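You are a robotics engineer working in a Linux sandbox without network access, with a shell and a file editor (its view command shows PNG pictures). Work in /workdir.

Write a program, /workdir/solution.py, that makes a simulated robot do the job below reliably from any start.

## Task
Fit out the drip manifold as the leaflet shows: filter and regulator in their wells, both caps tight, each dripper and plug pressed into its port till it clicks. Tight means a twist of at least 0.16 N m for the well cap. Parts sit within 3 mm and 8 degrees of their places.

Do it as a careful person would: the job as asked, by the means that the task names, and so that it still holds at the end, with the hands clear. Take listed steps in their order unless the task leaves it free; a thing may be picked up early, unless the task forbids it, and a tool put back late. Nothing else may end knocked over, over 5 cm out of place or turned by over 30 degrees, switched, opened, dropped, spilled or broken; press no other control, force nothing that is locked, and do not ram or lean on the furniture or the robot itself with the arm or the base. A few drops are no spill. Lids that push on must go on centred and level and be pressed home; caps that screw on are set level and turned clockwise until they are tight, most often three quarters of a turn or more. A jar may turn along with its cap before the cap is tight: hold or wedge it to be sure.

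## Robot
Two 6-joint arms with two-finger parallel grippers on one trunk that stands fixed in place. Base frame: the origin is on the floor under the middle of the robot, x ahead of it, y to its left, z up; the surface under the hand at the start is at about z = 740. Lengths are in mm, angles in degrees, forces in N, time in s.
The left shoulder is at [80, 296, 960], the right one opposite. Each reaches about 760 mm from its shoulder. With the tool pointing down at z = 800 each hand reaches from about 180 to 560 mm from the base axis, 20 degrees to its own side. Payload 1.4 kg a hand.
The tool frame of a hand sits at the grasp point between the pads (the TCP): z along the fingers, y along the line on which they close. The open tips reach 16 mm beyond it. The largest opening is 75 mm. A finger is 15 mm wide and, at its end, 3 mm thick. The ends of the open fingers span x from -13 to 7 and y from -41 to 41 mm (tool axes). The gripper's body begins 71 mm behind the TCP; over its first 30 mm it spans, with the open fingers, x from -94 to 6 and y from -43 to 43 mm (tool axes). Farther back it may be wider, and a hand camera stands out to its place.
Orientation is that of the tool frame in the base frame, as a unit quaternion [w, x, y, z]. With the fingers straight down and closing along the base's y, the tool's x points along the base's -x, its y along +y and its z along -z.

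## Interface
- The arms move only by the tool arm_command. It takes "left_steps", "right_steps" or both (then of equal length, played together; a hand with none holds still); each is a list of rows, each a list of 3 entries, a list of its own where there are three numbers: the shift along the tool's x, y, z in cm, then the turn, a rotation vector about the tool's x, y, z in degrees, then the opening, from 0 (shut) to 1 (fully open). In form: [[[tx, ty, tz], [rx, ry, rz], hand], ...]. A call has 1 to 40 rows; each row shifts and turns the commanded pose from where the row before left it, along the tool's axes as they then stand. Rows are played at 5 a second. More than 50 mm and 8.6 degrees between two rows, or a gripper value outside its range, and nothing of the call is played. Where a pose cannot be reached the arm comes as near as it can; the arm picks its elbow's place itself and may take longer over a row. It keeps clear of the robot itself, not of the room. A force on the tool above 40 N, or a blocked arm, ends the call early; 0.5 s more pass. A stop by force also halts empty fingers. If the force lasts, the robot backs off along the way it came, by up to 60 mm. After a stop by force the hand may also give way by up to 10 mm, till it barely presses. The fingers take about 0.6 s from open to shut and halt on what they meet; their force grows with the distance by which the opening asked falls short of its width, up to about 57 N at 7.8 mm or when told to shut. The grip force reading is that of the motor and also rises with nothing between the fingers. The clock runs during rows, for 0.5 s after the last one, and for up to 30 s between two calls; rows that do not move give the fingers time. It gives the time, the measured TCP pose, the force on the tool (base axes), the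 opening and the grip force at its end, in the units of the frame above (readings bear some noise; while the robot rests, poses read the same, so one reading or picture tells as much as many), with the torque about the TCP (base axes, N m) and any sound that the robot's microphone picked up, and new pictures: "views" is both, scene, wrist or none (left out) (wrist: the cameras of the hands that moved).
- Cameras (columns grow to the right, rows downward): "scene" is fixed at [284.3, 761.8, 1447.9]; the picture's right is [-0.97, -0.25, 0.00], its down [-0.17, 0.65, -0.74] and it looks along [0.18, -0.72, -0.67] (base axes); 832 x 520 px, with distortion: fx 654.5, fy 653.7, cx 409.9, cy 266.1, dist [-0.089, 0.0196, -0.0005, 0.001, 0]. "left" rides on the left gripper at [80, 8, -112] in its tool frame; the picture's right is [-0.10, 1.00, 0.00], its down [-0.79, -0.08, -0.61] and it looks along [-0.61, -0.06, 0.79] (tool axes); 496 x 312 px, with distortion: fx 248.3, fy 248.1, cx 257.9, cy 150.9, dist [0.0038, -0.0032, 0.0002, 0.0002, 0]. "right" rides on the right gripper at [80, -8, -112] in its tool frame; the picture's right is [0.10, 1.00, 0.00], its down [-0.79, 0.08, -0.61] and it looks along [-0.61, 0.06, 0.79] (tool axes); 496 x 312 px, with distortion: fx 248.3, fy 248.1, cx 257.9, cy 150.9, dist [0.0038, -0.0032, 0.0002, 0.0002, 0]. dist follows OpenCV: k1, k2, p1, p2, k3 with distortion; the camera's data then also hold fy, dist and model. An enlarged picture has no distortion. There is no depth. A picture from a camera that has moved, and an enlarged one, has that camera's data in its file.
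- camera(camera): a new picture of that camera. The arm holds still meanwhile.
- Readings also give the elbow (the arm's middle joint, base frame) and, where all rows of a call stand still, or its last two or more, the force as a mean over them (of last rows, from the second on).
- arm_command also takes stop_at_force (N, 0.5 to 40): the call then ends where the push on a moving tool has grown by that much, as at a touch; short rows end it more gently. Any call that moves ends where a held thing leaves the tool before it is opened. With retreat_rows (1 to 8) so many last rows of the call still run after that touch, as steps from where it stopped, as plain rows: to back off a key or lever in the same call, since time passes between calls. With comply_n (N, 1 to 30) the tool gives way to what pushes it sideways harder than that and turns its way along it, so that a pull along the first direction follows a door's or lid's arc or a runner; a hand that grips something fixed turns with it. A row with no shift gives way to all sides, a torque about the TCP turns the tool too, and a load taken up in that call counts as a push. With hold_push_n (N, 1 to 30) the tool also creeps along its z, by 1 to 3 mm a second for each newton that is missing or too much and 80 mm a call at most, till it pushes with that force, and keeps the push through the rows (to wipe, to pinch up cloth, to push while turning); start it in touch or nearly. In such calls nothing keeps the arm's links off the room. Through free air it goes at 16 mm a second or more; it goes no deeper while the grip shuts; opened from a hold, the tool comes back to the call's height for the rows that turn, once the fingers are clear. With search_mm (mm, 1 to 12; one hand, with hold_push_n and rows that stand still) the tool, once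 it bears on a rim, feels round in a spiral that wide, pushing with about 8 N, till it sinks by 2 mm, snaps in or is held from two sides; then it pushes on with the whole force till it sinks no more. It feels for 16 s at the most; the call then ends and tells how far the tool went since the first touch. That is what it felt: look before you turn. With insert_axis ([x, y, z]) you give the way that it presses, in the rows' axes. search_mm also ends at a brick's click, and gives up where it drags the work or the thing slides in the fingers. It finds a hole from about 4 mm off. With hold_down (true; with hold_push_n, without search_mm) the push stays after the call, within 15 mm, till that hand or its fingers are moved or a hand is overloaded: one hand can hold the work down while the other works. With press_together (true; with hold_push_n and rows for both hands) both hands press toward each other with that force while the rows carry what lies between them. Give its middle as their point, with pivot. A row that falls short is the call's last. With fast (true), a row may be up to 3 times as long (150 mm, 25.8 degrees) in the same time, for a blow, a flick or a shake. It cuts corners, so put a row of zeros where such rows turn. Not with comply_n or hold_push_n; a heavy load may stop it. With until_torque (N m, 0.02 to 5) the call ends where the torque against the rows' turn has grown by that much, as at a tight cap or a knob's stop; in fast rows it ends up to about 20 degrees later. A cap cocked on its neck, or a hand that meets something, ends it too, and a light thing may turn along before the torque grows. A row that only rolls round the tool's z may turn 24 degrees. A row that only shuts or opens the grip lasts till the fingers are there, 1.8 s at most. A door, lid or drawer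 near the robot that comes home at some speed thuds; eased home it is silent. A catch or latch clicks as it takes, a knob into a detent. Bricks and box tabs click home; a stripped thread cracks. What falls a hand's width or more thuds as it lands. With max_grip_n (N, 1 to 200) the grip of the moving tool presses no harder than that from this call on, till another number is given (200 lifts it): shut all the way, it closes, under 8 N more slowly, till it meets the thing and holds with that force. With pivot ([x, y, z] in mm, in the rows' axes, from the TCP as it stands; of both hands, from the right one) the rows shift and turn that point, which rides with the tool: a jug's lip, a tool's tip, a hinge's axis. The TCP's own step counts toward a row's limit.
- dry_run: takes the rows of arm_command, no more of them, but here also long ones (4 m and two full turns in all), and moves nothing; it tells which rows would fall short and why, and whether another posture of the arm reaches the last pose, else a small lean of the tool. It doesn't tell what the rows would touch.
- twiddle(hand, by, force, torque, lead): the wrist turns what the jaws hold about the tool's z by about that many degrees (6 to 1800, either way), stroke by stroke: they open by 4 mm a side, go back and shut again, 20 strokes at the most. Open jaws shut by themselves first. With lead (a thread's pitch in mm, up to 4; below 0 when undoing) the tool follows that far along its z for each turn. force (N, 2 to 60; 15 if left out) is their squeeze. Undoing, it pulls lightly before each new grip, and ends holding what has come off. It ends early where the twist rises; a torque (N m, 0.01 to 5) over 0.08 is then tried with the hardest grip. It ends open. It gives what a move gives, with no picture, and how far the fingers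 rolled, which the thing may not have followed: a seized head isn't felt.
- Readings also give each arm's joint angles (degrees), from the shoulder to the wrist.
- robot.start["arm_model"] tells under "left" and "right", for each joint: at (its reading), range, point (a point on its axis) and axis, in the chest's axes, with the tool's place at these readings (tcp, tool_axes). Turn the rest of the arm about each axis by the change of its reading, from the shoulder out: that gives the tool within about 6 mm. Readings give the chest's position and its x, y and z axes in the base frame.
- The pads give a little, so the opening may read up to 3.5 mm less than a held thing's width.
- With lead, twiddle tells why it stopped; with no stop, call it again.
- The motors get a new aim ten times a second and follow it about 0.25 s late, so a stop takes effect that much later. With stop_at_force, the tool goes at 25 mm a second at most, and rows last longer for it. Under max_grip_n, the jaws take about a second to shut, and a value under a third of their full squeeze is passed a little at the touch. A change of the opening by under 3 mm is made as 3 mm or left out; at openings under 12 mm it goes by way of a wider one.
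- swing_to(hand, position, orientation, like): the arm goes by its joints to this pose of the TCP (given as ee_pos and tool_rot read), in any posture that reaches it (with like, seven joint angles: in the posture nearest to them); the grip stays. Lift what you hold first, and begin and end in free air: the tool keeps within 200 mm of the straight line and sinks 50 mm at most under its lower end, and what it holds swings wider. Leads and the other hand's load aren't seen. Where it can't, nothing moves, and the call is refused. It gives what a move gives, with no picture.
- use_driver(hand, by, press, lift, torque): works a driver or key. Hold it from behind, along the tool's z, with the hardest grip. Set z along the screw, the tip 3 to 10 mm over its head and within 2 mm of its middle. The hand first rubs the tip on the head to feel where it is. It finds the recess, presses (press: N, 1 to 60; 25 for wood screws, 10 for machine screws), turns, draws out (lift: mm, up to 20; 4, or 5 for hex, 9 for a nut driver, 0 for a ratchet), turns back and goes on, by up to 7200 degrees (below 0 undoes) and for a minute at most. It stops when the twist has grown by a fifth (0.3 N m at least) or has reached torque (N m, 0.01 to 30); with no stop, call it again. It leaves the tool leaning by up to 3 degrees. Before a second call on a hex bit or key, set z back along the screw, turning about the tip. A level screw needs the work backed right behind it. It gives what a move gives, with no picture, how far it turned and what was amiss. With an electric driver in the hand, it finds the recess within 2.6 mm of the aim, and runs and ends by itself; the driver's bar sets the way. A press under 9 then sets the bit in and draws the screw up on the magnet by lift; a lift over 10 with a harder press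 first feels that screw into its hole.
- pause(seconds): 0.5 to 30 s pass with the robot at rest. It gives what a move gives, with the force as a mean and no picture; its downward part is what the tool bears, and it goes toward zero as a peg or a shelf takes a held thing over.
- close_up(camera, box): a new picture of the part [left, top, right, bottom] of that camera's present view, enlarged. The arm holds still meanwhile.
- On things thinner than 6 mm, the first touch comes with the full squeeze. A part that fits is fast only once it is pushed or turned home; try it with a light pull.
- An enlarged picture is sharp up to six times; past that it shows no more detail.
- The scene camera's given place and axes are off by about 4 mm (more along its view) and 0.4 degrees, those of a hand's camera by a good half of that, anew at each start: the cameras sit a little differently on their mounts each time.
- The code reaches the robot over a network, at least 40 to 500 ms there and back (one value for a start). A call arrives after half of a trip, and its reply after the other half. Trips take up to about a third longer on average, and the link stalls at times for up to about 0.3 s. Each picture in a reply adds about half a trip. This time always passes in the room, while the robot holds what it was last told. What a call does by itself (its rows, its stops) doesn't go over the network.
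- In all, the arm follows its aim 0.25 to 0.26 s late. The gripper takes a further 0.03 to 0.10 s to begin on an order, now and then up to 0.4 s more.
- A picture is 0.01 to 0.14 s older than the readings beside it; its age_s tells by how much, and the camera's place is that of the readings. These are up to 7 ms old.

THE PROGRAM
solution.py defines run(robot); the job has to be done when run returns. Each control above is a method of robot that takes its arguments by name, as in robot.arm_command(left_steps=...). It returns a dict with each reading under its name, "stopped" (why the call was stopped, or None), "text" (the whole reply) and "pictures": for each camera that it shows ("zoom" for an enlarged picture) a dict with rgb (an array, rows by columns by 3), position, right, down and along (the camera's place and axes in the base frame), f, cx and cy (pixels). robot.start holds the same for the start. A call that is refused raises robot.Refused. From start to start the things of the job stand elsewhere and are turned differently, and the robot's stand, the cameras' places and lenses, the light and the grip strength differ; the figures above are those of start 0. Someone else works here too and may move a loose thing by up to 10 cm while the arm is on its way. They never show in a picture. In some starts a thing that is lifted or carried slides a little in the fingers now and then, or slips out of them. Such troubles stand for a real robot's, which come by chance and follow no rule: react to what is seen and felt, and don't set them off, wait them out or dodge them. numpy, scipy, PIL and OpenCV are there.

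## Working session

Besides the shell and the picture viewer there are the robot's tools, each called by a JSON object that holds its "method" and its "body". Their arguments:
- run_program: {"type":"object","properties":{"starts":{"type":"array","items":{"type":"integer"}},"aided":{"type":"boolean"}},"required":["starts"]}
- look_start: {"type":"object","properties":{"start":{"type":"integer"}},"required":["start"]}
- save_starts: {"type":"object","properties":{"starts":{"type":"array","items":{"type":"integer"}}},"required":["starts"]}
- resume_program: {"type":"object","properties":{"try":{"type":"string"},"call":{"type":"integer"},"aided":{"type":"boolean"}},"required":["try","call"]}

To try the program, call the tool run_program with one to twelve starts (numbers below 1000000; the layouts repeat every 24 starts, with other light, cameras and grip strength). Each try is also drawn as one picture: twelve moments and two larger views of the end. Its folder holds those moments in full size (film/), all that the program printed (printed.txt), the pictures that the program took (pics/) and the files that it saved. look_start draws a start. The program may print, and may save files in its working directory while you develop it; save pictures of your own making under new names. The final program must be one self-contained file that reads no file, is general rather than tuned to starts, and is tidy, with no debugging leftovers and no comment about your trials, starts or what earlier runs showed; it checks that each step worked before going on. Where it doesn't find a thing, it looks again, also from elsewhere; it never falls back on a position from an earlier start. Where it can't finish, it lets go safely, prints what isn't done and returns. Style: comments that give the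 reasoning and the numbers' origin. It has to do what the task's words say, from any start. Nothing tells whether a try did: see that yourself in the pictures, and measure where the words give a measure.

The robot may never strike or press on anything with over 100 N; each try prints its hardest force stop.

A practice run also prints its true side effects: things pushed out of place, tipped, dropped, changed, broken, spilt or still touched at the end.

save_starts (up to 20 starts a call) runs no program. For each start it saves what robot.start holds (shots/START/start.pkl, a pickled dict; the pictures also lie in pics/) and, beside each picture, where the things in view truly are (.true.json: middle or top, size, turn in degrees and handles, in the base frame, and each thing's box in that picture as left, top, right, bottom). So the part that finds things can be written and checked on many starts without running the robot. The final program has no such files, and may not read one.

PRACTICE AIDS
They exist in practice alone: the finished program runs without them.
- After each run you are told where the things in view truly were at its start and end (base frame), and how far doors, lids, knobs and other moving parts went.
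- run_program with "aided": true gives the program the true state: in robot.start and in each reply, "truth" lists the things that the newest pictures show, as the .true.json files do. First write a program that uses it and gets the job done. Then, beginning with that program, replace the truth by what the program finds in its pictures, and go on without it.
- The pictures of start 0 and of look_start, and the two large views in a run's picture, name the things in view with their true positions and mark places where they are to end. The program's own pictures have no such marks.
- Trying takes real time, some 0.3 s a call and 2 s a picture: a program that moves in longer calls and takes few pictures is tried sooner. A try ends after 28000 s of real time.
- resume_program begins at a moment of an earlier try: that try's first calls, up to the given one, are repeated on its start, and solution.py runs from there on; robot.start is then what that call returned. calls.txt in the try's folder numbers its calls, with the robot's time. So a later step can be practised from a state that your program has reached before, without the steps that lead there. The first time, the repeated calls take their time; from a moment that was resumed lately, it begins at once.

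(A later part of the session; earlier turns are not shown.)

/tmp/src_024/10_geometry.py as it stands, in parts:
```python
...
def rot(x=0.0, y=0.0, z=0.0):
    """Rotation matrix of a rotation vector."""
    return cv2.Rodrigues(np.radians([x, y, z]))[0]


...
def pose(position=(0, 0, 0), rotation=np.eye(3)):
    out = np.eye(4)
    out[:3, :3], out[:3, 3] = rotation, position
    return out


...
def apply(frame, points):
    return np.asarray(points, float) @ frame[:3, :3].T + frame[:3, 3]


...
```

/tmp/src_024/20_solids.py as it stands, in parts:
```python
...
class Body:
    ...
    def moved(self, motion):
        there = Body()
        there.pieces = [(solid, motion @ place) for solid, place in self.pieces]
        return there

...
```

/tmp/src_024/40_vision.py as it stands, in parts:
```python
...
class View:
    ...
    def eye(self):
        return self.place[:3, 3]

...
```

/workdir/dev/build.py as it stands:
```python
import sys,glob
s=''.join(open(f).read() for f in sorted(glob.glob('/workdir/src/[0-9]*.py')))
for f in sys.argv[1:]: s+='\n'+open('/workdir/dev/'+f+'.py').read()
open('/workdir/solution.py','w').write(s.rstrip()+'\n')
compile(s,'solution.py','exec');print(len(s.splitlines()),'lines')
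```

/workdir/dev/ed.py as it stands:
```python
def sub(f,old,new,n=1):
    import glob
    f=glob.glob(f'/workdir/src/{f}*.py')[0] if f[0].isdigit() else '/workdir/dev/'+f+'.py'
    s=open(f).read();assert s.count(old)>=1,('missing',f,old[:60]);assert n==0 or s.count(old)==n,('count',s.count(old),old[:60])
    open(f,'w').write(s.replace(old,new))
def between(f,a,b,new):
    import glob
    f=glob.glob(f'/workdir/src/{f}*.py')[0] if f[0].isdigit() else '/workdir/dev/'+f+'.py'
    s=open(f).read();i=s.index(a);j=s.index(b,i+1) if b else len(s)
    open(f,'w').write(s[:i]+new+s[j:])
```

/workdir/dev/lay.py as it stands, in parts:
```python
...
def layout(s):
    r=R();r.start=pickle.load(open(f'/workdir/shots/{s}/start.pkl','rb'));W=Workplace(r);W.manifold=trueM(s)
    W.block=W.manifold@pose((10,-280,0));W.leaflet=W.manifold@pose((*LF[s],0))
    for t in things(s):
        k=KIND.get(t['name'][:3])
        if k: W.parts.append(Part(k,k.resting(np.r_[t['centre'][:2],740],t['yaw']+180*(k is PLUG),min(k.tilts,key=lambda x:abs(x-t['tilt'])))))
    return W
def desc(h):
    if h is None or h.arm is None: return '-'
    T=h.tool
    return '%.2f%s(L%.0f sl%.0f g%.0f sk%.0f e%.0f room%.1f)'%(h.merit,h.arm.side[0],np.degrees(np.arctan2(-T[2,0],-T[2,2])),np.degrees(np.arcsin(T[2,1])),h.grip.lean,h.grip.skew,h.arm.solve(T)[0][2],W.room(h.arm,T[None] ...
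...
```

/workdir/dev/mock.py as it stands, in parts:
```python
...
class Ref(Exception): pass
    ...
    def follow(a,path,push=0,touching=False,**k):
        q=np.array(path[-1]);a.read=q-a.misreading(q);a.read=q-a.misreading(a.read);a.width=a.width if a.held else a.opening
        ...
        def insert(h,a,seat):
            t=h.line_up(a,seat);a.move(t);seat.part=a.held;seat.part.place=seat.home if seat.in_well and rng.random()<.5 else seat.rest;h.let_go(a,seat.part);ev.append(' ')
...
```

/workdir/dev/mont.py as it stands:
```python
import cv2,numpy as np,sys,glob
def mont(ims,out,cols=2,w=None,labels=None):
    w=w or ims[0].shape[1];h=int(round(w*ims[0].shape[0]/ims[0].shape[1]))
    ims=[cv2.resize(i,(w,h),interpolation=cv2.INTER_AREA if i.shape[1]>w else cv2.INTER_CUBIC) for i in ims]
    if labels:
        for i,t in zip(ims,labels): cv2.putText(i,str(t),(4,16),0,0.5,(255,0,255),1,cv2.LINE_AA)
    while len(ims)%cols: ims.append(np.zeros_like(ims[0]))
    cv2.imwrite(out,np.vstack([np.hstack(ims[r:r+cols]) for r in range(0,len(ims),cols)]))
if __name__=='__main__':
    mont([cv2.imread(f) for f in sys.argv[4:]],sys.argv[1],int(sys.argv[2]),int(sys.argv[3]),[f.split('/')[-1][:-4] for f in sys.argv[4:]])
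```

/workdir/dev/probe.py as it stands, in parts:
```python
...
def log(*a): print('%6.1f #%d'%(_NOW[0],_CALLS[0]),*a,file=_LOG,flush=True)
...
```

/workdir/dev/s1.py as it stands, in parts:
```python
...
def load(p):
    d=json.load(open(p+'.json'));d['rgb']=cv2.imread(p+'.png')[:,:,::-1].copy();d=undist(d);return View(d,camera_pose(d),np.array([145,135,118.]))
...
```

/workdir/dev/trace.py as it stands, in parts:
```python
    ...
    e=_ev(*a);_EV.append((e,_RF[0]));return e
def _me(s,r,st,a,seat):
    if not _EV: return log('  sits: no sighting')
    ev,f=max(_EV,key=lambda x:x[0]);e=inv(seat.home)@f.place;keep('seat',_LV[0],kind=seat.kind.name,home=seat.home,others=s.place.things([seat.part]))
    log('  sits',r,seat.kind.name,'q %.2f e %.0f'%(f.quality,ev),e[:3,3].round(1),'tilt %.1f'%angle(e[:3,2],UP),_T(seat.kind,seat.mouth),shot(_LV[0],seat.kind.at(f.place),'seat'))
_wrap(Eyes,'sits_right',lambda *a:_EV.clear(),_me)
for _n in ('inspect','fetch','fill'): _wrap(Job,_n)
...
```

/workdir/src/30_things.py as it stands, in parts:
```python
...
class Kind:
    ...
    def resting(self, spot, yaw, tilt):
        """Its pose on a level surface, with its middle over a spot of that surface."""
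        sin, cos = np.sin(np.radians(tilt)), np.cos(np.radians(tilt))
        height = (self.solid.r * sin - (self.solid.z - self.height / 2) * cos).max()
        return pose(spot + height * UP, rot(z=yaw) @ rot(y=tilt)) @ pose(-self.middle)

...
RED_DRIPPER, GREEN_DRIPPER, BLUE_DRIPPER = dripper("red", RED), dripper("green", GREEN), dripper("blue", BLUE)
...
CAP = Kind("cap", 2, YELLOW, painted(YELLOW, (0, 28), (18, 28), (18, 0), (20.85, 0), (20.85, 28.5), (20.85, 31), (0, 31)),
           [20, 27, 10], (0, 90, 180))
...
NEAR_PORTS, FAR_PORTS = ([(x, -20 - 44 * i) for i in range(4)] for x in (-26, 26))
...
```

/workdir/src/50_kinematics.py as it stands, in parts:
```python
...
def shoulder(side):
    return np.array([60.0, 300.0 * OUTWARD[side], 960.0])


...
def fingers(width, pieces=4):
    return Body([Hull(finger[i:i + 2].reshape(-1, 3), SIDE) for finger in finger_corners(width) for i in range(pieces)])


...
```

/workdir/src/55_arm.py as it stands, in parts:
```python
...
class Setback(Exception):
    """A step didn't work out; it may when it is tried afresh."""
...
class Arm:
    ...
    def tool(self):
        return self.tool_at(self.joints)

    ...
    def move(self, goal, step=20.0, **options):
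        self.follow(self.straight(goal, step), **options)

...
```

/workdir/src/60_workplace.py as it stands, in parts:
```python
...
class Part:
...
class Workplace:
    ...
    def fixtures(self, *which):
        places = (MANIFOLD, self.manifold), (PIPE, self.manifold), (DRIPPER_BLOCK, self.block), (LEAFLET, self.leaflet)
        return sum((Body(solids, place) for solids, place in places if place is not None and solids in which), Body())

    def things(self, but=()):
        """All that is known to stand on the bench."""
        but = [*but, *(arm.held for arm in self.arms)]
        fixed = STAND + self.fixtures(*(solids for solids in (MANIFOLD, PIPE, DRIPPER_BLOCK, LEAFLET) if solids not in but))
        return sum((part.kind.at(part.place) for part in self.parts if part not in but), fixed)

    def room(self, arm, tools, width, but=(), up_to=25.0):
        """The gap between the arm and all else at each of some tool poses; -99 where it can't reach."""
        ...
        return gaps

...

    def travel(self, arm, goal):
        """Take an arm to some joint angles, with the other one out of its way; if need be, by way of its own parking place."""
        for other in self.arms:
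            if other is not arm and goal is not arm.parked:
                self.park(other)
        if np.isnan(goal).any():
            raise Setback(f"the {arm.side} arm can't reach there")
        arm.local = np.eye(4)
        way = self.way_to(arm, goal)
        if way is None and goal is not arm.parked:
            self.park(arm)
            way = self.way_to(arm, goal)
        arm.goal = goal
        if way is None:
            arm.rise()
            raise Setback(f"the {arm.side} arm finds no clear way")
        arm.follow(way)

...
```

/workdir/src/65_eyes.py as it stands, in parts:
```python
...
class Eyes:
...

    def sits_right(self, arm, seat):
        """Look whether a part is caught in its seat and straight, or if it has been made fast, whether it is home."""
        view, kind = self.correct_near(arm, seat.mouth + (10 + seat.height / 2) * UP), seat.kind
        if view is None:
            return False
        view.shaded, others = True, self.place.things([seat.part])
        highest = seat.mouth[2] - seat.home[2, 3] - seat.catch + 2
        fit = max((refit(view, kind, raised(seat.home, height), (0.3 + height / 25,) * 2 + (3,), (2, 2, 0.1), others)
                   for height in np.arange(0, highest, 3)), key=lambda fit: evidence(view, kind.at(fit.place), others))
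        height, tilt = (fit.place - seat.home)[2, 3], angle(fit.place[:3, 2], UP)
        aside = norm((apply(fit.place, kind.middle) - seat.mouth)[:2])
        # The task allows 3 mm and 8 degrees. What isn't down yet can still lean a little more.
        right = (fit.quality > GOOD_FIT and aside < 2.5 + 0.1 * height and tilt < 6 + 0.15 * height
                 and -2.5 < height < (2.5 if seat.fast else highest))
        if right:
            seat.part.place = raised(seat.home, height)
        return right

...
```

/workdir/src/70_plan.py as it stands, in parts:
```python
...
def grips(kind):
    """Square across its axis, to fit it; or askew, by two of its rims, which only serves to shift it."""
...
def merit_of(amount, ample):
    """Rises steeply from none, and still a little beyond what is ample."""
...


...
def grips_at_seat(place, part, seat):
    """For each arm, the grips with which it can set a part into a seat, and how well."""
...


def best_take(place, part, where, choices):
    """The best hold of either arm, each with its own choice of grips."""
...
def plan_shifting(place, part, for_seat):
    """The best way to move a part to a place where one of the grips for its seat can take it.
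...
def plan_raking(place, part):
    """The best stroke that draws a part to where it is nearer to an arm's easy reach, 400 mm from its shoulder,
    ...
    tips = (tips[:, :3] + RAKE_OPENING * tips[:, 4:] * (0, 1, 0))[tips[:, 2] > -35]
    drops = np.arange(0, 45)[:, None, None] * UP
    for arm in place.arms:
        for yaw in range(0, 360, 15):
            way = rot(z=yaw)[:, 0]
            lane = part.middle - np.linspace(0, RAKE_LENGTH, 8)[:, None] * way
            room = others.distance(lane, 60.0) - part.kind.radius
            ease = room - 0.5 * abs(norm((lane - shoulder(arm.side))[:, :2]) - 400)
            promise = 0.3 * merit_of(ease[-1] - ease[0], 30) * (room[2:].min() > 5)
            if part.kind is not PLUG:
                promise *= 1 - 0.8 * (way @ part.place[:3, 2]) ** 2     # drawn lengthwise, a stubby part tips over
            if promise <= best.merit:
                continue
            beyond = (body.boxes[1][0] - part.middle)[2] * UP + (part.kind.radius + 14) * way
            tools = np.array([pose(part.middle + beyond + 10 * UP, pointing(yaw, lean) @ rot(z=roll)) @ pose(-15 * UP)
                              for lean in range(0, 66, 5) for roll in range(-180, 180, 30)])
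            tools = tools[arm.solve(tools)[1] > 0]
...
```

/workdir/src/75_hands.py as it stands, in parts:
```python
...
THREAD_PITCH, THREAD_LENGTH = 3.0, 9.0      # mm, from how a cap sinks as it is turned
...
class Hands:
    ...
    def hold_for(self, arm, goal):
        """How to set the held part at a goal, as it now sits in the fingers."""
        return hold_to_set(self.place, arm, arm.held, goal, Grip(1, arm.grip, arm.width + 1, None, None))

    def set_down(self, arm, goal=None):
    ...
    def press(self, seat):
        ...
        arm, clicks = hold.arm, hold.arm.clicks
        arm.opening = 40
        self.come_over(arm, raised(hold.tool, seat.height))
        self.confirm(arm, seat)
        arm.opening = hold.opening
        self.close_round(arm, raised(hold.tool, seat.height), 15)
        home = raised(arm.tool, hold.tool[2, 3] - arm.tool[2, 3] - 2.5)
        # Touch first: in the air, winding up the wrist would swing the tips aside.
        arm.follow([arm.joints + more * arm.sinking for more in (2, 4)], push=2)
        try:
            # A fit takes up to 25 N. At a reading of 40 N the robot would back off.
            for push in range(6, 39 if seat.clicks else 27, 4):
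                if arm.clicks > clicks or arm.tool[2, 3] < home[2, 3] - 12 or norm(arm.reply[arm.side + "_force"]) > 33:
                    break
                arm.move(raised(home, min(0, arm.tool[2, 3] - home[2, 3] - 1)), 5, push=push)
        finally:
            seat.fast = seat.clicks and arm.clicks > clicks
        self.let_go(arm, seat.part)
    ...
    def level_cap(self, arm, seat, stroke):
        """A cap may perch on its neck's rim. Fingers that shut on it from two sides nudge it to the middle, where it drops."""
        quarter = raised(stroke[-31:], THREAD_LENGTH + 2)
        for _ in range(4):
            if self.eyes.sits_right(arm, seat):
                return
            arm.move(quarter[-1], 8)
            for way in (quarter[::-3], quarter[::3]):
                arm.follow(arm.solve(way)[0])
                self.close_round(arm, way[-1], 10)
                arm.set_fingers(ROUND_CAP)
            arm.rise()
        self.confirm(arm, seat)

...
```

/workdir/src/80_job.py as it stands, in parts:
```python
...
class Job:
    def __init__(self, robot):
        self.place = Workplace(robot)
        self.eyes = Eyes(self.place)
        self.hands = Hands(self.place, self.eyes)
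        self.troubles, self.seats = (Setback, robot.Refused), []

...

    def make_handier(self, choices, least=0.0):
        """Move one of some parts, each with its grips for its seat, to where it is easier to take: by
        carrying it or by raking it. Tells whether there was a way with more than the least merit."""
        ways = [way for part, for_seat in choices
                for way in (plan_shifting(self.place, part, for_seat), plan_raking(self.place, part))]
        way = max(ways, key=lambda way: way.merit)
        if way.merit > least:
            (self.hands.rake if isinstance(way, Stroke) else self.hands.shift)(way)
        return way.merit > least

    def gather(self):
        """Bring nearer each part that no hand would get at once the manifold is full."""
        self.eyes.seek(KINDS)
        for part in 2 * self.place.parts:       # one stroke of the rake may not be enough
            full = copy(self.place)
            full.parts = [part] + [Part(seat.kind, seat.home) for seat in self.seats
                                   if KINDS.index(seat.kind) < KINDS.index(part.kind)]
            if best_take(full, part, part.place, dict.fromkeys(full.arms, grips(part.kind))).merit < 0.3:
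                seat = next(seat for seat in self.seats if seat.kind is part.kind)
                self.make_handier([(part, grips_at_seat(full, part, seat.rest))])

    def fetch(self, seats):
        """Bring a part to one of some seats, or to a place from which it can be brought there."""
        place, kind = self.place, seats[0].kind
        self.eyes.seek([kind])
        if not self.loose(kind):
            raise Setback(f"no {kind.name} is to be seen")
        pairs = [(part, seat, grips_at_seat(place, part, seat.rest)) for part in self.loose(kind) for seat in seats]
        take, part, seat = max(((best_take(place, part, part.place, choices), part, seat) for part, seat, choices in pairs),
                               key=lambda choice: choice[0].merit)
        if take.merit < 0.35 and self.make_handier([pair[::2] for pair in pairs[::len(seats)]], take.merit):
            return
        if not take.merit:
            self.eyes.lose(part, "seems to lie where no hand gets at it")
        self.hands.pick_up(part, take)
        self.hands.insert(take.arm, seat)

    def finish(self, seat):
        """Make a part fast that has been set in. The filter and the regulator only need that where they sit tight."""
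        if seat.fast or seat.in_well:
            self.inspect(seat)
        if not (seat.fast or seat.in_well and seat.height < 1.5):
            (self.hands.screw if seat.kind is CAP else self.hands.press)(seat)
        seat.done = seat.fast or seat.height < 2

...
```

```bash
cd /workdir; cat > /tmp/e.py <<'EOF'
import sys;sys.path.insert(0,'dev')
from ed import *
sub('70','promise = 0.3 * merit_of(ease[-1] - ease[0], 30) * (room[2:].min() > 5)',
 '# A raked part may be flicked anywhere, so nearly any way to carry it is better.\n            promise = 0.1 * merit_of(ease[-1] - ease[0], 30) * (room[2:].min() > 5)')
sub('80','''            if best_take(full, part, part.place, dict.fromkeys(full.arms, grips(part.kind))).merit < 0.3:
                seat = next(seat for seat in self.seats if seat.kind is part.kind)
                self.make_handier([(part, grips_at_seat(full, part, seat.rest))])
''','''            take = best_take(full, part, part.place, dict.fromkeys(full.arms, grips(part.kind)))
            if take.merit < 0.3:
                seat = next(seat for seat in self.seats if seat.kind is part.kind)
                self.make_handier([(part, grips_at_seat(full, part, seat.rest))], take.merit)
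''')
sub('80','def make_handier(self, choices, least=0.0):','def make_handier(self, choices, least):')
sub('60','''    def travel(self, arm, goal):''','''    def drop_corrections(self):
        """What was corrected near one posture doesn't hold in others, nor in the plans for them."""
        for arm in self.arms:
            arm.local = np.eye(4)

    def travel(self, arm, goal):''')
sub('60','''        arm.local = np.eye(4)
        way =''','''        self.drop_corrections()
        way =''')
sub('75','''        arm.local = np.eye(4)
        self.place.travel''','''        self.place.drop_corrections()
        self.place.travel''')
sub('75','''as it now sits in the fingers."""
''','''as it now sits in the fingers."""
        self.place.drop_corrections()
''')
sub('80','''            raise Setback(f"no {kind.name} is to be seen")
''','''            raise Setback(f"no {kind.name} is to be seen")
        place.drop_corrections()
''')
sub('80','''seat.height < 1.5):
''','''seat.height < 1.5):
            self.place.drop_corrections()
''')
sub('75','''        arm.follow([arm.joints + more * arm.sinking for more in (2, 4)], push=2)
''','''        gap = arm.tool[2, 3] - home[2, 3] - seat.height
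        arm.follow([arm.joints + more * arm.sinking for more in (gap / 2, gap, gap + 1.5)], push=2)
''')
sub('75','''            if self.eyes.sits_right(arm, seat):
                return
            arm.move(quarter''','''            if self.eyes.sits_right(arm, seat, leeway=0.4) and seat.height < THREAD_LENGTH + 1:
                return
            arm.move(quarter''')
sub('65','def sits_right(self, arm, seat):','def sits_right(self, arm, seat, leeway=1.0):')
sub('65','''aside < 2.5 + 0.1 * height and tilt < 6 + 0.15 * height
''','''aside < leeway * (2.5 + 0.1 * height) and tilt < leeway * (6 + 0.15 * height)
''')
sub('80','''        self.troubles, self.seats = (Setback, robot.Refused), []''','''        # A picture that shows nothing of what is sought may leave a fit without data, which is a ValueError.
        self.troubles, self.seats = (Setback, robot.Refused, ValueError), []''')
sub('trace',"def _me(s,r,st,a,seat):","def _me(s,r,st,a,seat,**k):")
sub('trace',"lambda *a:_EV.clear()","lambda *a,**k:_EV.clear()")
EOF
python /tmp/e.py; python dev/build.py; cat dev/common.py | head -40; grep -n "rest \|PICK\|SETBACK\|BEAR\|RAKE" runs/027_start70/log.txt | cut -c1-170 | sed -n 1,22p
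```

```text
2131 lines
import pickle,json,glob,sys,time,os
for _f in sorted(glob.glob('/workdir/src/[0-9]*.py')): exec(compile(open(_f).read(),_f,'exec'))
from mont import mont
np.set_printoptions(precision=2,suppress=True,linewidth=170)
def things(s):
    T={}
    for c in ('scene','left','right'):
        for t in json.load(open(f'/workdir/shots/{s%24}/pics/000_{c}.true.json'))['things']: T[(t['name'],tuple(t['centre']))]=t
    return list(T.values())
def trueM(s):
    b=[t for t in things(s) if t['name']=='dripper block'][0]
    return pose(np.array(b['centre'])-[0,0,9],rot(z=b['yaw']+90))@pose([-10,280,0])
def draw(v,B,s=1,gap=1.5,im=None,col=(0,255,0)):
    if im is None: im=cv2.resize(np.clip(v.rgb[:,:,::-1]*[118,135,145],0,255).astype(np.uint8),None,fx=s,fy=s,interpolation=cv2.INTER_CUBIC).copy()
    if B.pieces:
      X,_=B.edges(v.eye,gap)
      for u in v.project(X):
        if abs(u).max()<3000: cv2.circle(im,tuple((((u+.5)*s-.5)*16).astype(int)),9,col,-1,cv2.LINE_AA,4)
    return im
def undist(d):
    d=dict(d);K=np.array([[d['f'],0,d['cx']],[0,d['fy'],d['cy']],[0,0,1]]);K2=K.copy();K2[1,1]=d['f']
    d['rgb']=cv2.undistort(d['rgb'],K,np.array(d.pop('dist')),None,K2);return d
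KIND={'red':RED_DRIPPER,'gre':GREEN_DRIPPER,'blu':BLUE_DRIPPER,'bla':PLUG,'mes':FILTER,'pre':REGULATOR,'wel':CAP}
def _unplain(x):
    if isinstance(x,dict): return {k:_unplain(v) for k,v in x.items()}
    if isinstance(x,tuple) and isinstance(x[0],str) and x[0]=='Freedom':
        f=Freedom.__new__(Freedom);f.__dict__=x[1];return f
    if isinstance(x,tuple) and isinstance(x[0],str) and x[0]=='Body':
        B=Body()
        for n,d,pl in x[1]:
            if n=='Hull': s=Hull(d['c'],d['p'])
            else: s=globals()[n].__new__(globals()[n]);s.__dict__=d
            B.pieces.append((s,pl))
        return B
    return x
def kept(run,tag=None):
    f=open(f'{run}/views.pkl','rb')
    while True:
        try:d=pickle.load(f)
        except EOFError:return
1:  14.3 #12 rest filter q 0.08 at [ 514.6 -430.2  752. ] yaw -105 tilt 90.0 | TRUE err [  48.6 -381.2  -15. ] yaw 162.0 tilt 0 o001
2:  14.3 #12 rest plug q 0.56 at [ 501.3 -461.2  749. ] yaw -129 tilt 90.0 | TRUE err [ 1.3  7.8 -0. ] yaw 49.0 tilt 90 o002
3:  14.3 #13 rest red dripper q 0.83 at [ 433.3 -438.1  751. ] yaw -76 tilt 90.0 | TRUE err [ 1.3  7.9 -0. ] yaw -76.0 tilt 90 o003
4:  14.3 #14 rest red dripper q 0.86 at [ 118.6 -587.7  750.9] yaw -21 tilt 90.0 | TRUE err [ 1.6  6.3 -0.1] yaw -21.0 tilt 90 o004
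5:  14.3 #15 rest green dripper q 0.86 at [ 306.1 -647.8  750.9] yaw 168 tilt 90.0 | TRUE err [ 2.1  7.2 -0.1] yaw 168.0 tilt 90 o005
6:  14.3 #16 rest green dripper q 0.69 at [  81.7 -450.4  751. ] yaw 102 tilt 89.9 | TRUE err [0.7 6.6 0. ] yaw 102.0 tilt 90 o006
7:  14.3 #17 rest blue dripper q 0.89 at [ 413.4 -493.3  750.9] yaw -167 tilt 90.0 | TRUE err [ 1.4  7.7 -0.1] yaw -167.0 tilt 90 o007
8:  14.3 #18 rest blue dripper q 0.82 at [ 246.9 -441.4  751. ] yaw -30 tilt 90.0 | TRUE err [ 0.9  6.6 -0. ] yaw -30.0 tilt 90 o008
9:  14.3 #20 rest regulator q 0.88 at [427.3 -72.4 767.4] yaw 117 tilt 0.1 | TRUE err [0.3 7.6 0.4] yaw -102.0 tilt 0 o009
10:  14.3 #21 rest cap q 0.84 at [ 727.  -244.6  755.2] yaw -19 tilt 0.2 | TRUE err [ 1.   8.4 -0.8] yaw 57.0 tilt 0 o010
11:  14.3 #22 rest cap q 0.79 at [ 539.1 -171.   755.3] yaw -2 tilt 0.2 | TRUE err [ 0.1  8.  -0.7] yaw -3.0 tilt 0 o011
12:  14.3 #23 rest filter q 0.71 at [467.  -40.9 767.3] yaw -153 tilt 0.1 | TRUE err [1.  8.1 0.3] yaw 162.0 tilt 0 o012
13:  14.3 #23 rest plug q 0.32 at [522.9  -6.1 749.1] yaw -8 tilt 90.1 | TRUE err [289.9 308.9   0.1] yaw 69.0 tilt 90 o013
26: 123.3 #53 BEARINGS missing ['plug'] M [ 411.19 -331.67] -44.8
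30: 149.2 #67 rest plug q 0.68 at [ 234.  -307.8  749.1] yaw -111 tilt 89.9 | TRUE err [1.  7.2 0.1] yaw 69.0 tilt 90 o026
31: 149.2 #67 PICK filter [467. -41. 767.] 0.79 right L30 sl-0 g30 sk0 open46 q[ 33.  38. 101.  12.  -1.   3.]
32: 175.7 #69 rest filter q 0.75 at [465.2 -42.5 766.1] yaw 31 tilt 0.1 | TRUE err [-0.8  6.5 -0.9] yaw 162.0 tilt 0 o027
46: 210.6 #95 PICK regulator [427. -72. 767.] 0.79 right L20 sl-0 g20 sk0 open42 q[ 32.  36. 103.  23.  -0.   2.]
47: 214.8 #97 rest regulator q 0.87 at [426.5 -74.1 766.9] yaw 16 tilt 0.1 | TRUE err [-0.5  5.9 -0.1] yaw -102.0 tilt 0 o035
61: 254.1 #125 PICK cap [ 539. -171.  755.] 0.80 right L25 sl0 g25 sk0 open64 q[ 13.  49.  86.  25.  13. -29.]
63: 265.8 #128 rest cap q 0.74 at [ 539.4 -170.5  754.5] yaw -56 tilt 0.2 | TRUE err [ 0.4  8.5 -1.5] yaw -3.0 tilt 0 o044
81: 549.2 #311 PICK cap [ 727. -245.  755.] 0.78 right L55 sl0 g55 sk0 open64 q[  1.  70.  60.  -2.  18. -13.]
```

```bash
cd /workdir; cat src/50_kinematics.py | sed -n 60,117p
```

```text
    axes = np.einsum("nij,nj->ni", frames[:6, :3, :3], AXES)
    return np.c_[np.radians(np.cross(axes, frames[6, :3, 3] - frames[:6, :3, 3])), axes].T


# Cross-sections of a finger: z, then x from and to on its pad, then x and height of its back.
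FINGER = np.array([(14, -4.6, 5.9, 7.0, 2.4), (0, -16.8, 6, 4.9, 6.1), (-30, -35.7, 3.3, 8.3, 12.2),
                   (-48, -52.5, 5.3, 6.1, 22.6), (-71, -62, 6, 6, 25)])


def finger_corners(width):
    """By finger, section and corner, in the tool frame."""
    one = np.array([[(low, 0, z), (high, 0, z), (back, thick, z), (low, 0.7 * thick, z)]
                    for z, low, high, back, thick in FINGER]) + (0, width / 2, 0)
    return np.array([one, one * [1, -1, 1]])


def fingers(width, pieces=4):
    return Body([Hull(finger[i:i + 2].reshape(-1, 3), SIDE) for finger in finger_corners(width) for i in range(pieces)])


GRIPPER_RAIL = Body([Slab((-94, -66, -100), (8, 66, -62), SIDE)])
# The beam that the arms stand on, and the housings of their shoulders.
STAND = Body([Slab((-80, -433, 788), (163, 433, 855), DARK)]
             + [Slab((0, y - 55, 855), (125, y + 55, 1010), DARK) for y in (-300, 300)])


# A finger's outline from the side: z, the x of its slanting edge (the other is at 7) and its thickness.
FINGER_OUTLINE = [(15, -3.5, 3), (10, -8, 4), (5, -12.5, 5), (0, -17, 6), (-7, -23, 8), (-15, -30, 10),
                  (-23, -37.5, 12), (-32, -46, 15), (-41, -56, 19), (-49, -72, 22), (-55, -92, 24), (-65, -92, 24)]


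@lru_cache
def hand_balls(side):
    """Balls in the tool frame that cover the shut hand, as x, y, z, radius and the share of the opening
    by which they move along y. They include the room that each piece needs, which grows from the
    fingertips back because the wrist's angle is unsure."""
    moving = [(x, sign * y, z, (15 - z) / 25, sign / 2) for z, edge, thick in FINGER_OUTLINE
              for x in np.linspace(edge, 7, 2 - int(edge / 12)) for y in (0, thick) for sign in (1, -1)]
    rail = [(x, y, -80, 15, 0) for x in np.linspace(-83, -3, 6) for y in np.linspace(-33, 33, 5)]
    motor = [(-80, 0, -100, 20, 0)] + [(-43, 0, z, 38, 0) for z in (-115, -140, -166)]
    camera = [(x, 8 * OUTWARD[side], -120, radius, 0) for x, radius in ((15, 13), (40, 13), (62, 13), (86, 21))]
    return np.array(moving + rail + motor + camera)


def arm_balls(side, tools, joints, hand, widths):
    """The middles and radii of balls that cover the arm beyond its elbow, for each of some poses."""
    yaw, lean, pitch = np.radians([joints[:, 0], joints[:, 1], joints[:, 1:4].sum(1)])[..., None]
    ahead = np.c_[np.cos(yaw), np.sin(yaw), 0 * yaw]
    wrist = tools[:, :3, 3] - tools[:, :3, :3] @ WRIST_TO_TOOL
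    elbow = shoulder(side) + LINKS[1, 0] * ahead + LINKS[2, 2] * (np.sin(lean) * ahead + np.cos(lean) * UP)
    knuckle = wrist - LINKS[4, 2] * (np.sin(pitch) * ahead + np.cos(pitch) * UP)
    motor = wrist + 68 * (np.sin(pitch) * UP - np.cos(pitch) * ahead)
    links = np.stack([motor] + [elbow + share * (knuckle - elbow) for share in np.linspace(0, 1, 5)], 1)
    local = hand[:, :3] + widths[:, None, None] * hand[:, 4:] * [0, 1, 0]
    middles = local @ tools[:, :3, :3].transpose(0, 2, 1) + tools[:, None, :3, 3]
    return np.concatenate([middles, links], 1), np.r_[hand[:, 3], np.full(6, 55)]
```

```bash
cd /workdir/dev; export OMP_NUM_THREADS=1 OPENBLAS_NUM_THREADS=1; cat > /tmp/t.py <<'EOF'
import sys;sys.path.insert(0,'/workdir/dev')
import lay
from lay import *
for dy in (0,7,14,-7):
    W=layout(22)
    p=Part(GREEN_DRIPPER,GREEN_DRIPPER.resting(np.array([81,-457+dy,740]),102,90));W.parts.append(p);lay.p=p
    for a in W.arms: a.base=pose((0,dy,0))
    seat=W.manifold@pose((*FAR_PORTS[0],41.5));puts=grips_at_seat(W,p,seat)
    h=best_take(W,p,p.place,puts);sh=plan_shifting(W,p,puts);r=plan_raking(W,p)
    print(dy,desc(h),'shift %.2f'%sh.merit,desc(sh.take),'rake %.3f'%r.merit, None if r.start is None else (r.end-r.start)[:2,3])
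EOF
python /tmp/t.py; grep -n "green" ../runs/027_start70/log.txt | cut -c1-150 | tail -12
```

```text
191:1114.2 #669 SEEK ['green dripper']
192:1114.2 #672 rest green dripper q 0.70 at [  81.7 -450.4  751. ] yaw 102 tilt 89.9 | TRUE err [0.7 6.6 0. ] yaw 102.0 tilt 90 o102
193:1114.2 #672 SETBACK in fetch : a green dripper seems to lie where no hand gets at it
194:1114.2 #672 SEEK ['green dripper']
195:1114.2 #675 rest green dripper q 0.69 at [  81.6 -450.4  751. ] yaw 102 tilt 90.0 | TRUE err [0.6 6.6 0. ] yaw 102.0 tilt 90 o103
196:1114.2 #675 SETBACK in fetch : a green dripper seems to lie where no hand gets at it
197:1114.2 #675 SEEK ['green dripper']
198:1114.2 #678 rest green dripper q 0.69 at [  81.6 -450.4  751. ] yaw 102 tilt 90.0 | TRUE err [0.6 6.6 0. ] yaw 102.0 tilt 90 o104
199:1114.2 #678 SETBACK in fetch : a green dripper seems to lie where no hand gets at it
200:1114.2 #678 SEEK ['green dripper']
201:1114.2 #681 rest green dripper q 0.69 at [  81.6 -450.4  751. ] yaw 102 tilt 89.9 | TRUE err [0.6 6.6 0. ] yaw 102.0 tilt 90 o105
202:1114.2 #681 SETBACK in fetch : a green dripper seems to lie where no hand gets at itTraceback (most recent call last):
  File "/tmp/t.py", line 10, in <module>
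    print(dy,desc(h),'shift %.2f'%sh.merit,desc(sh.take),'rake %.3f'%r.merit, None if r.start is None else (r.end-r.start)[:2,3])
                                           ~~~~^^^^^^^^^
  File "/workdir/dev/lay.py", line 16, in desc
    return '%.2f%s(L%.0f sl%.0f g%.0f sk%.0f e%.0f room%.1f)'%(h.merit,h.arm.side[0],np.degrees(np.arctan2(-T[2,0],-T[2,2])),np.degrees(np.arcsin(T[2,1])),h.grip.lean,h.grip.skew,h.arm.solve(T)[0][2],W.room(h.arm,T[None],h.opening,[p])[0])
                                                                                                                                                                                                        ^
NameError: name 'W' is not defined
```

```bash
cd /workdir/dev; export OMP_NUM_THREADS=1 OPENBLAS_NUM_THREADS=1; sed -i 's/lay.p=p/lay.p=p;lay.W=W/' /tmp/t.py; python /tmp/t.py; sed -n 1,58p ../src/50_kinematics.py
```

```text
0 - shift 0.58 0.83r(L-10 sl0 g-100 sk0 e143 room11.1) rake 0.002 [-49.5 -49.5]
7 - shift 0.28 0.40r(L-20 sl-7 g-110 sk0 e132 room5.0) rake 0.000 None
14 - shift 0.09 0.13r(L-17 sl7 g-105 sk15 e135 room5.5) rake 0.000 None
-7 - shift 0.60 0.87r(L-25 sl0 g-115 sk0 e129 room6.0) rake 0.057 [-49.5 -49.5]
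# --------------------------------------------------------------------------------------
# The robot's build, from its arm model and from pictures. The six joints are counted as:
# yaw (anticlockwise from ahead), shoulder, elbow, wrist pitch, wrist swing (0 in the arm's
# plane) and roll.
# --------------------------------------------------------------------------------------

OUTWARD = {"left": 1, "right": -1}
LINKS = np.array([(0, 0, 0), (20, 0, 0), (0, 0, 264), (-60, 0, 245), (0, 0, 74), (0, 0, 0)], float)
AXES = np.array([(0, 0, 1), (0, 1, 0), (0, 1, 0), (0, 1, 0), (-1, 0, 0), (0, 0, 1)], float)
WRIST_TO_TOOL = np.array([44.0, 0.0, 166.3])
CRANK = np.arctan2(LINKS[3, 0], LINKS[3, 2])        # radians by which the forearm is set off
# A few degrees inside the joints' ranges. The elbow stays 14 degrees short of straight,
# where the force readings would go wild, and the arm stays ahead of the shoulders.
LOWEST, HIGHEST = np.array([(-100, -70, 28, -85, -85, -116), (100, 110, 168, 87, 85, 116)], float)


def shoulder(side):
    return np.array([60.0, 300.0 * OUTWARD[side], 960.0])


def forward(side, joints):
    """The poses of the six links and of the tool."""
    frames = [pose(shoulder(side))]
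    for link, axis, turn in zip(LINKS, AXES, joints):
        frames.append(frames[-1] @ pose(link, rot(*(axis * turn))))
    return np.array(frames[1:] + [frames[-1] @ pose(WRIST_TO_TOOL)])


def inverse(side, tools):
    """The joint angles for one tool pose or many, elbow up; NaN where it is out of reach."""
    x, y, z, position = np.moveaxis(tools[..., :3, :], -1, 0)
    wrist = position - tools[..., :3, :3] @ WRIST_TO_TOOL - shoulder(side)
    ahead = unit(wrist * [1, 1, 0])
    pitch = np.arctan2(-(z * ahead).sum(-1), -z[..., 2])
    swing = np.arcsin(np.clip((z * np.cross(UP, ahead)).sum(-1), -1, 1))
    unrolled = np.sin(pitch)[..., None] * UP - np.cos(pitch)[..., None] * ahead
    roll = np.arctan2(-(y * unrolled).sum(-1), (x * unrolled).sum(-1))
    _, offset, upper, fore, last, _ = norm(LINKS)
    out, up = norm(wrist[..., :2]) - offset + last * np.sin(pitch), wrist[..., 2] + last * np.cos(pitch)
    span = np.hypot(out, up)
    with np.errstate(invalid="ignore"):
        lean = np.arctan2(out, up) - np.arccos((upper ** 2 + span ** 2 - fore ** 2) / (2 * upper * span))
        bend = np.arccos((span ** 2 - upper ** 2 - fore ** 2) / (2 * upper * fore))
    elbow = bend - CRANK
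    return np.degrees(np.stack([np.arctan2(wrist[..., 1], wrist[..., 0]), lean, elbow,
                                np.pi + pitch - lean - elbow, swing, roll], -1))


def elbow_turn(joints, shift):
    """How far the elbow has to turn to shift the wrist, at one posture or many."""
    yaw, lean, elbow = np.radians(joints.T[:3])
    out, bend = shift[0] * np.cos(yaw) + shift[1] * np.sin(yaw), elbow + CRANK
    upper, fore = (out * np.sin(slant) + shift[2] * np.cos(slant) for slant in (lean, lean + bend))
    return -np.degrees((upper / norm(LINKS[3]) + fore / norm(LINKS[2])) / np.sin(bend))


def jacobian(side, joints):
    """The tool's shift (mm) and turn (degrees) for one degree of each joint."""
```

```bash
cd /workdir; for d in runs/02[67]_*; do echo "$d $(grep -h BEARINGS $d/log.txt | sed 's/.*M //') $(grep -h '  arm ' $d/log.txt | sed 's/.*arm//; s/\] \[.*/]/' | tr '\n' ' ') $(grep -m1 'rest regulator q 0.[6-9]' $d/log.txt | sed 's/.*TRUE err//; s/yaw.*//')"; done; python - <<'EOF'
import pickle
for s in range(0,24,3):
    d=pickle.load(open(f'/workdir/shots/{s}/start.pkl','rb'));print(s,d['chest position'],d['chest axes'][0])
EOF
```

```text
runs/026_start48 [479.23  96.4 ] 0.2  left [-0.23 -7.8  -1.12]  right [ 0.61 -6.06  0.7 ]   [-1.  -3.3  0.4] 
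runs/026_start50 [480.98 -52.86] -0.1  left [ 5.57 -4.47 -3.22]  right [ 2.08  2.34 -0.76]   [ 1.3 -3.6  0.4] 
runs/026_start52 [ 439.85 -296.71] -45.5  left [-1.86  6.25 -2.13]  right [-3.37 10.5  -2.35]   [-3.2  5.3  0.4] 
runs/026_start55 [477.38  52.27] 0.3  left [-0.59  7.13 -1.38]  right [ 0.14  3.46 -1.8 ]   [-5.1  1.7  0.3] 
runs/026_start61 [475.9   99.27] -0.2  left [-2.38  0.79 -2.37]  right [-3.12  4.35 -1.38]   [-3.3  0.4  0.4] 
runs/026_start66 [487.67  51.14] -0.3  left [ 7.87  6.05 -1.85]  right [ 4.73  2.26 -1.48]   [9.4 1.  0.4] 
runs/026_start69 [482.69 -91.23] 0.1  left [ 8.08 12.59 -0.69]  right [ 3.97  8.1  -1.6 ]   [2.  9.3 0.5] 
runs/026_start70 [ 410.65 -331.92] -44.8  left [ 1.63 11.55 -1.67]  right [ 2.68  6.88 -3.06]   [-0.4  7.2  0.4] 
runs/027_start50 [480.98 -52.87] -0.1  left [ 9.13 -2.96 -0.86]  right [ 2.04  3.04 -0.86]   [ 1.3 -3.6  0.4] 
runs/027_start61 [475.94  99.18] -0.2  left [-2.58  0.51 -1.75]  right [-3.33  4.5  -1.67]   [-3.3  0.3  0.4] 
runs/027_start70 [ 411.19 -331.67] -44.8  left [ 0.97 10.82 -1.63]  right [ 3.42  7.55 -2.9 ]   [0.3 7.6 0.4] 
runs/027_start73 [480.32 -96.93] 0.2  left [ 0.16 -1.01 -2.27]  right [-0.62 -1.25 -0.42]   [-0.8  3.7  0.5] 
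runs/027_start75 [481.96  90.86] -0.2  left [ 5.54 -6.49 -1.95]  right [  0.83 -13.65  -1.42]   [ 2.4 -9.1  0.4] 
runs/027_start77 [471.94 -53.2 ] -0.5  left [-5.03  3.16 -2.29]  right [-7.74 -3.36 -2.13]   [-5.2 -3.8  0.3] 
runs/027_start78 [478.29 101.53] -0.0  left [-4.93 -0.77 -0.77]  right [-2.13  1.   -0.04]   [-2.1  1.2  0.3] 
runs/027_start80 [ 487.53 -105.96] -0.1  left [ 9.83 -4.15 -7.9 ]  right [ 7.59 -3.45  0.48]   [ 7.8 -6.6  0.4] 
runs/027_start82 [480.37 -88.94] 0.4  left [ 0.61  9.06 -2.56]  right [ 3.69  7.38 -1.03]   [-0.4 11.1  0.5] 
runs/027_start84 [480.7  100.95] 0.0  left [ 3.21  0.39 -1.23]  right [-0.55 -0.92 -0.51]   [0.4 0.6 0.5] 
0 [-0.0, -0.1, 960.0] [1.0, -0.0004, 0.0]
3 [0.1, 0.1, 959.9] [1.0, -0.0004, 0.0]
6 [0.1, -0.1, 959.9] [1.0, -0.0004, 0.0]
9 [-0.0, -0.2, 959.9] [1.0, -0.0004, 0.0]
12 [0.1, 0.2, 960.0] [1.0, 0.0, 0.0]
15 [-0.1, 0.0, 960.1] [1.0, -0.0004, 0.0]
18 [0.0, -0.1, 959.9] [1.0, 0.0, 0.0]
21 [0.1, -0.0, 960.1] [1.0, -0.0004, 0.0]
```

```bash
cd /workdir; cat > /tmp/e.py <<'EOF'
import sys;sys.path.insert(0,'dev')
from ed import *
sub('60','''        fixed = STAND + self.fixtures(''','''        stand = STAND.moved(pose(np.mean([apply(arm.base, shoulder(arm.side)) - shoulder(arm.side) for arm in self.arms], 0)))
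        fixed = stand + self.fixtures(''')
EOF
python /tmp/e.py; grep -n "STAND" src/*.py; cat > dev/force.py <<'EOF'
# ---- forced troubles for practice
_lu=Hands.line_up;_FC=[0]
def _lu2(s,arm,seat):
    t=_lu(s,arm,seat)
    if seat.kind is CAP and _FC[0]<2:
        _FC[0]+=1;d=rot(z=np.random.uniform(0,360))[:,0]*np.random.uniform(3,4.2);log('FORCED',d);t=pose(d)@t
    return t
Hands.line_up=_lu2
STEPS=STEPS[:3]
_fm=Eyes.find_manifold;_FM=[0]
def _fm2(s,view,look):
    _FM[0]+=1
    return None if _FM[0]==1 else _fm(s,view,look)
Eyes.find_manifold=_fm2
Job.gather=lambda s:None
EOF
python dev/build.py x0 probe trace force
```

```text
src/50_kinematics.py:82:STAND = Body([Slab((-80, -433, 788), (163, 433, 855), DARK)]
src/60_workplace.py:31:        stand = STAND.moved(pose(np.mean([apply(arm.base, shoulder(arm.side)) - shoulder(arm.side) for arm in self.arms], 0)))
2320 lines
```

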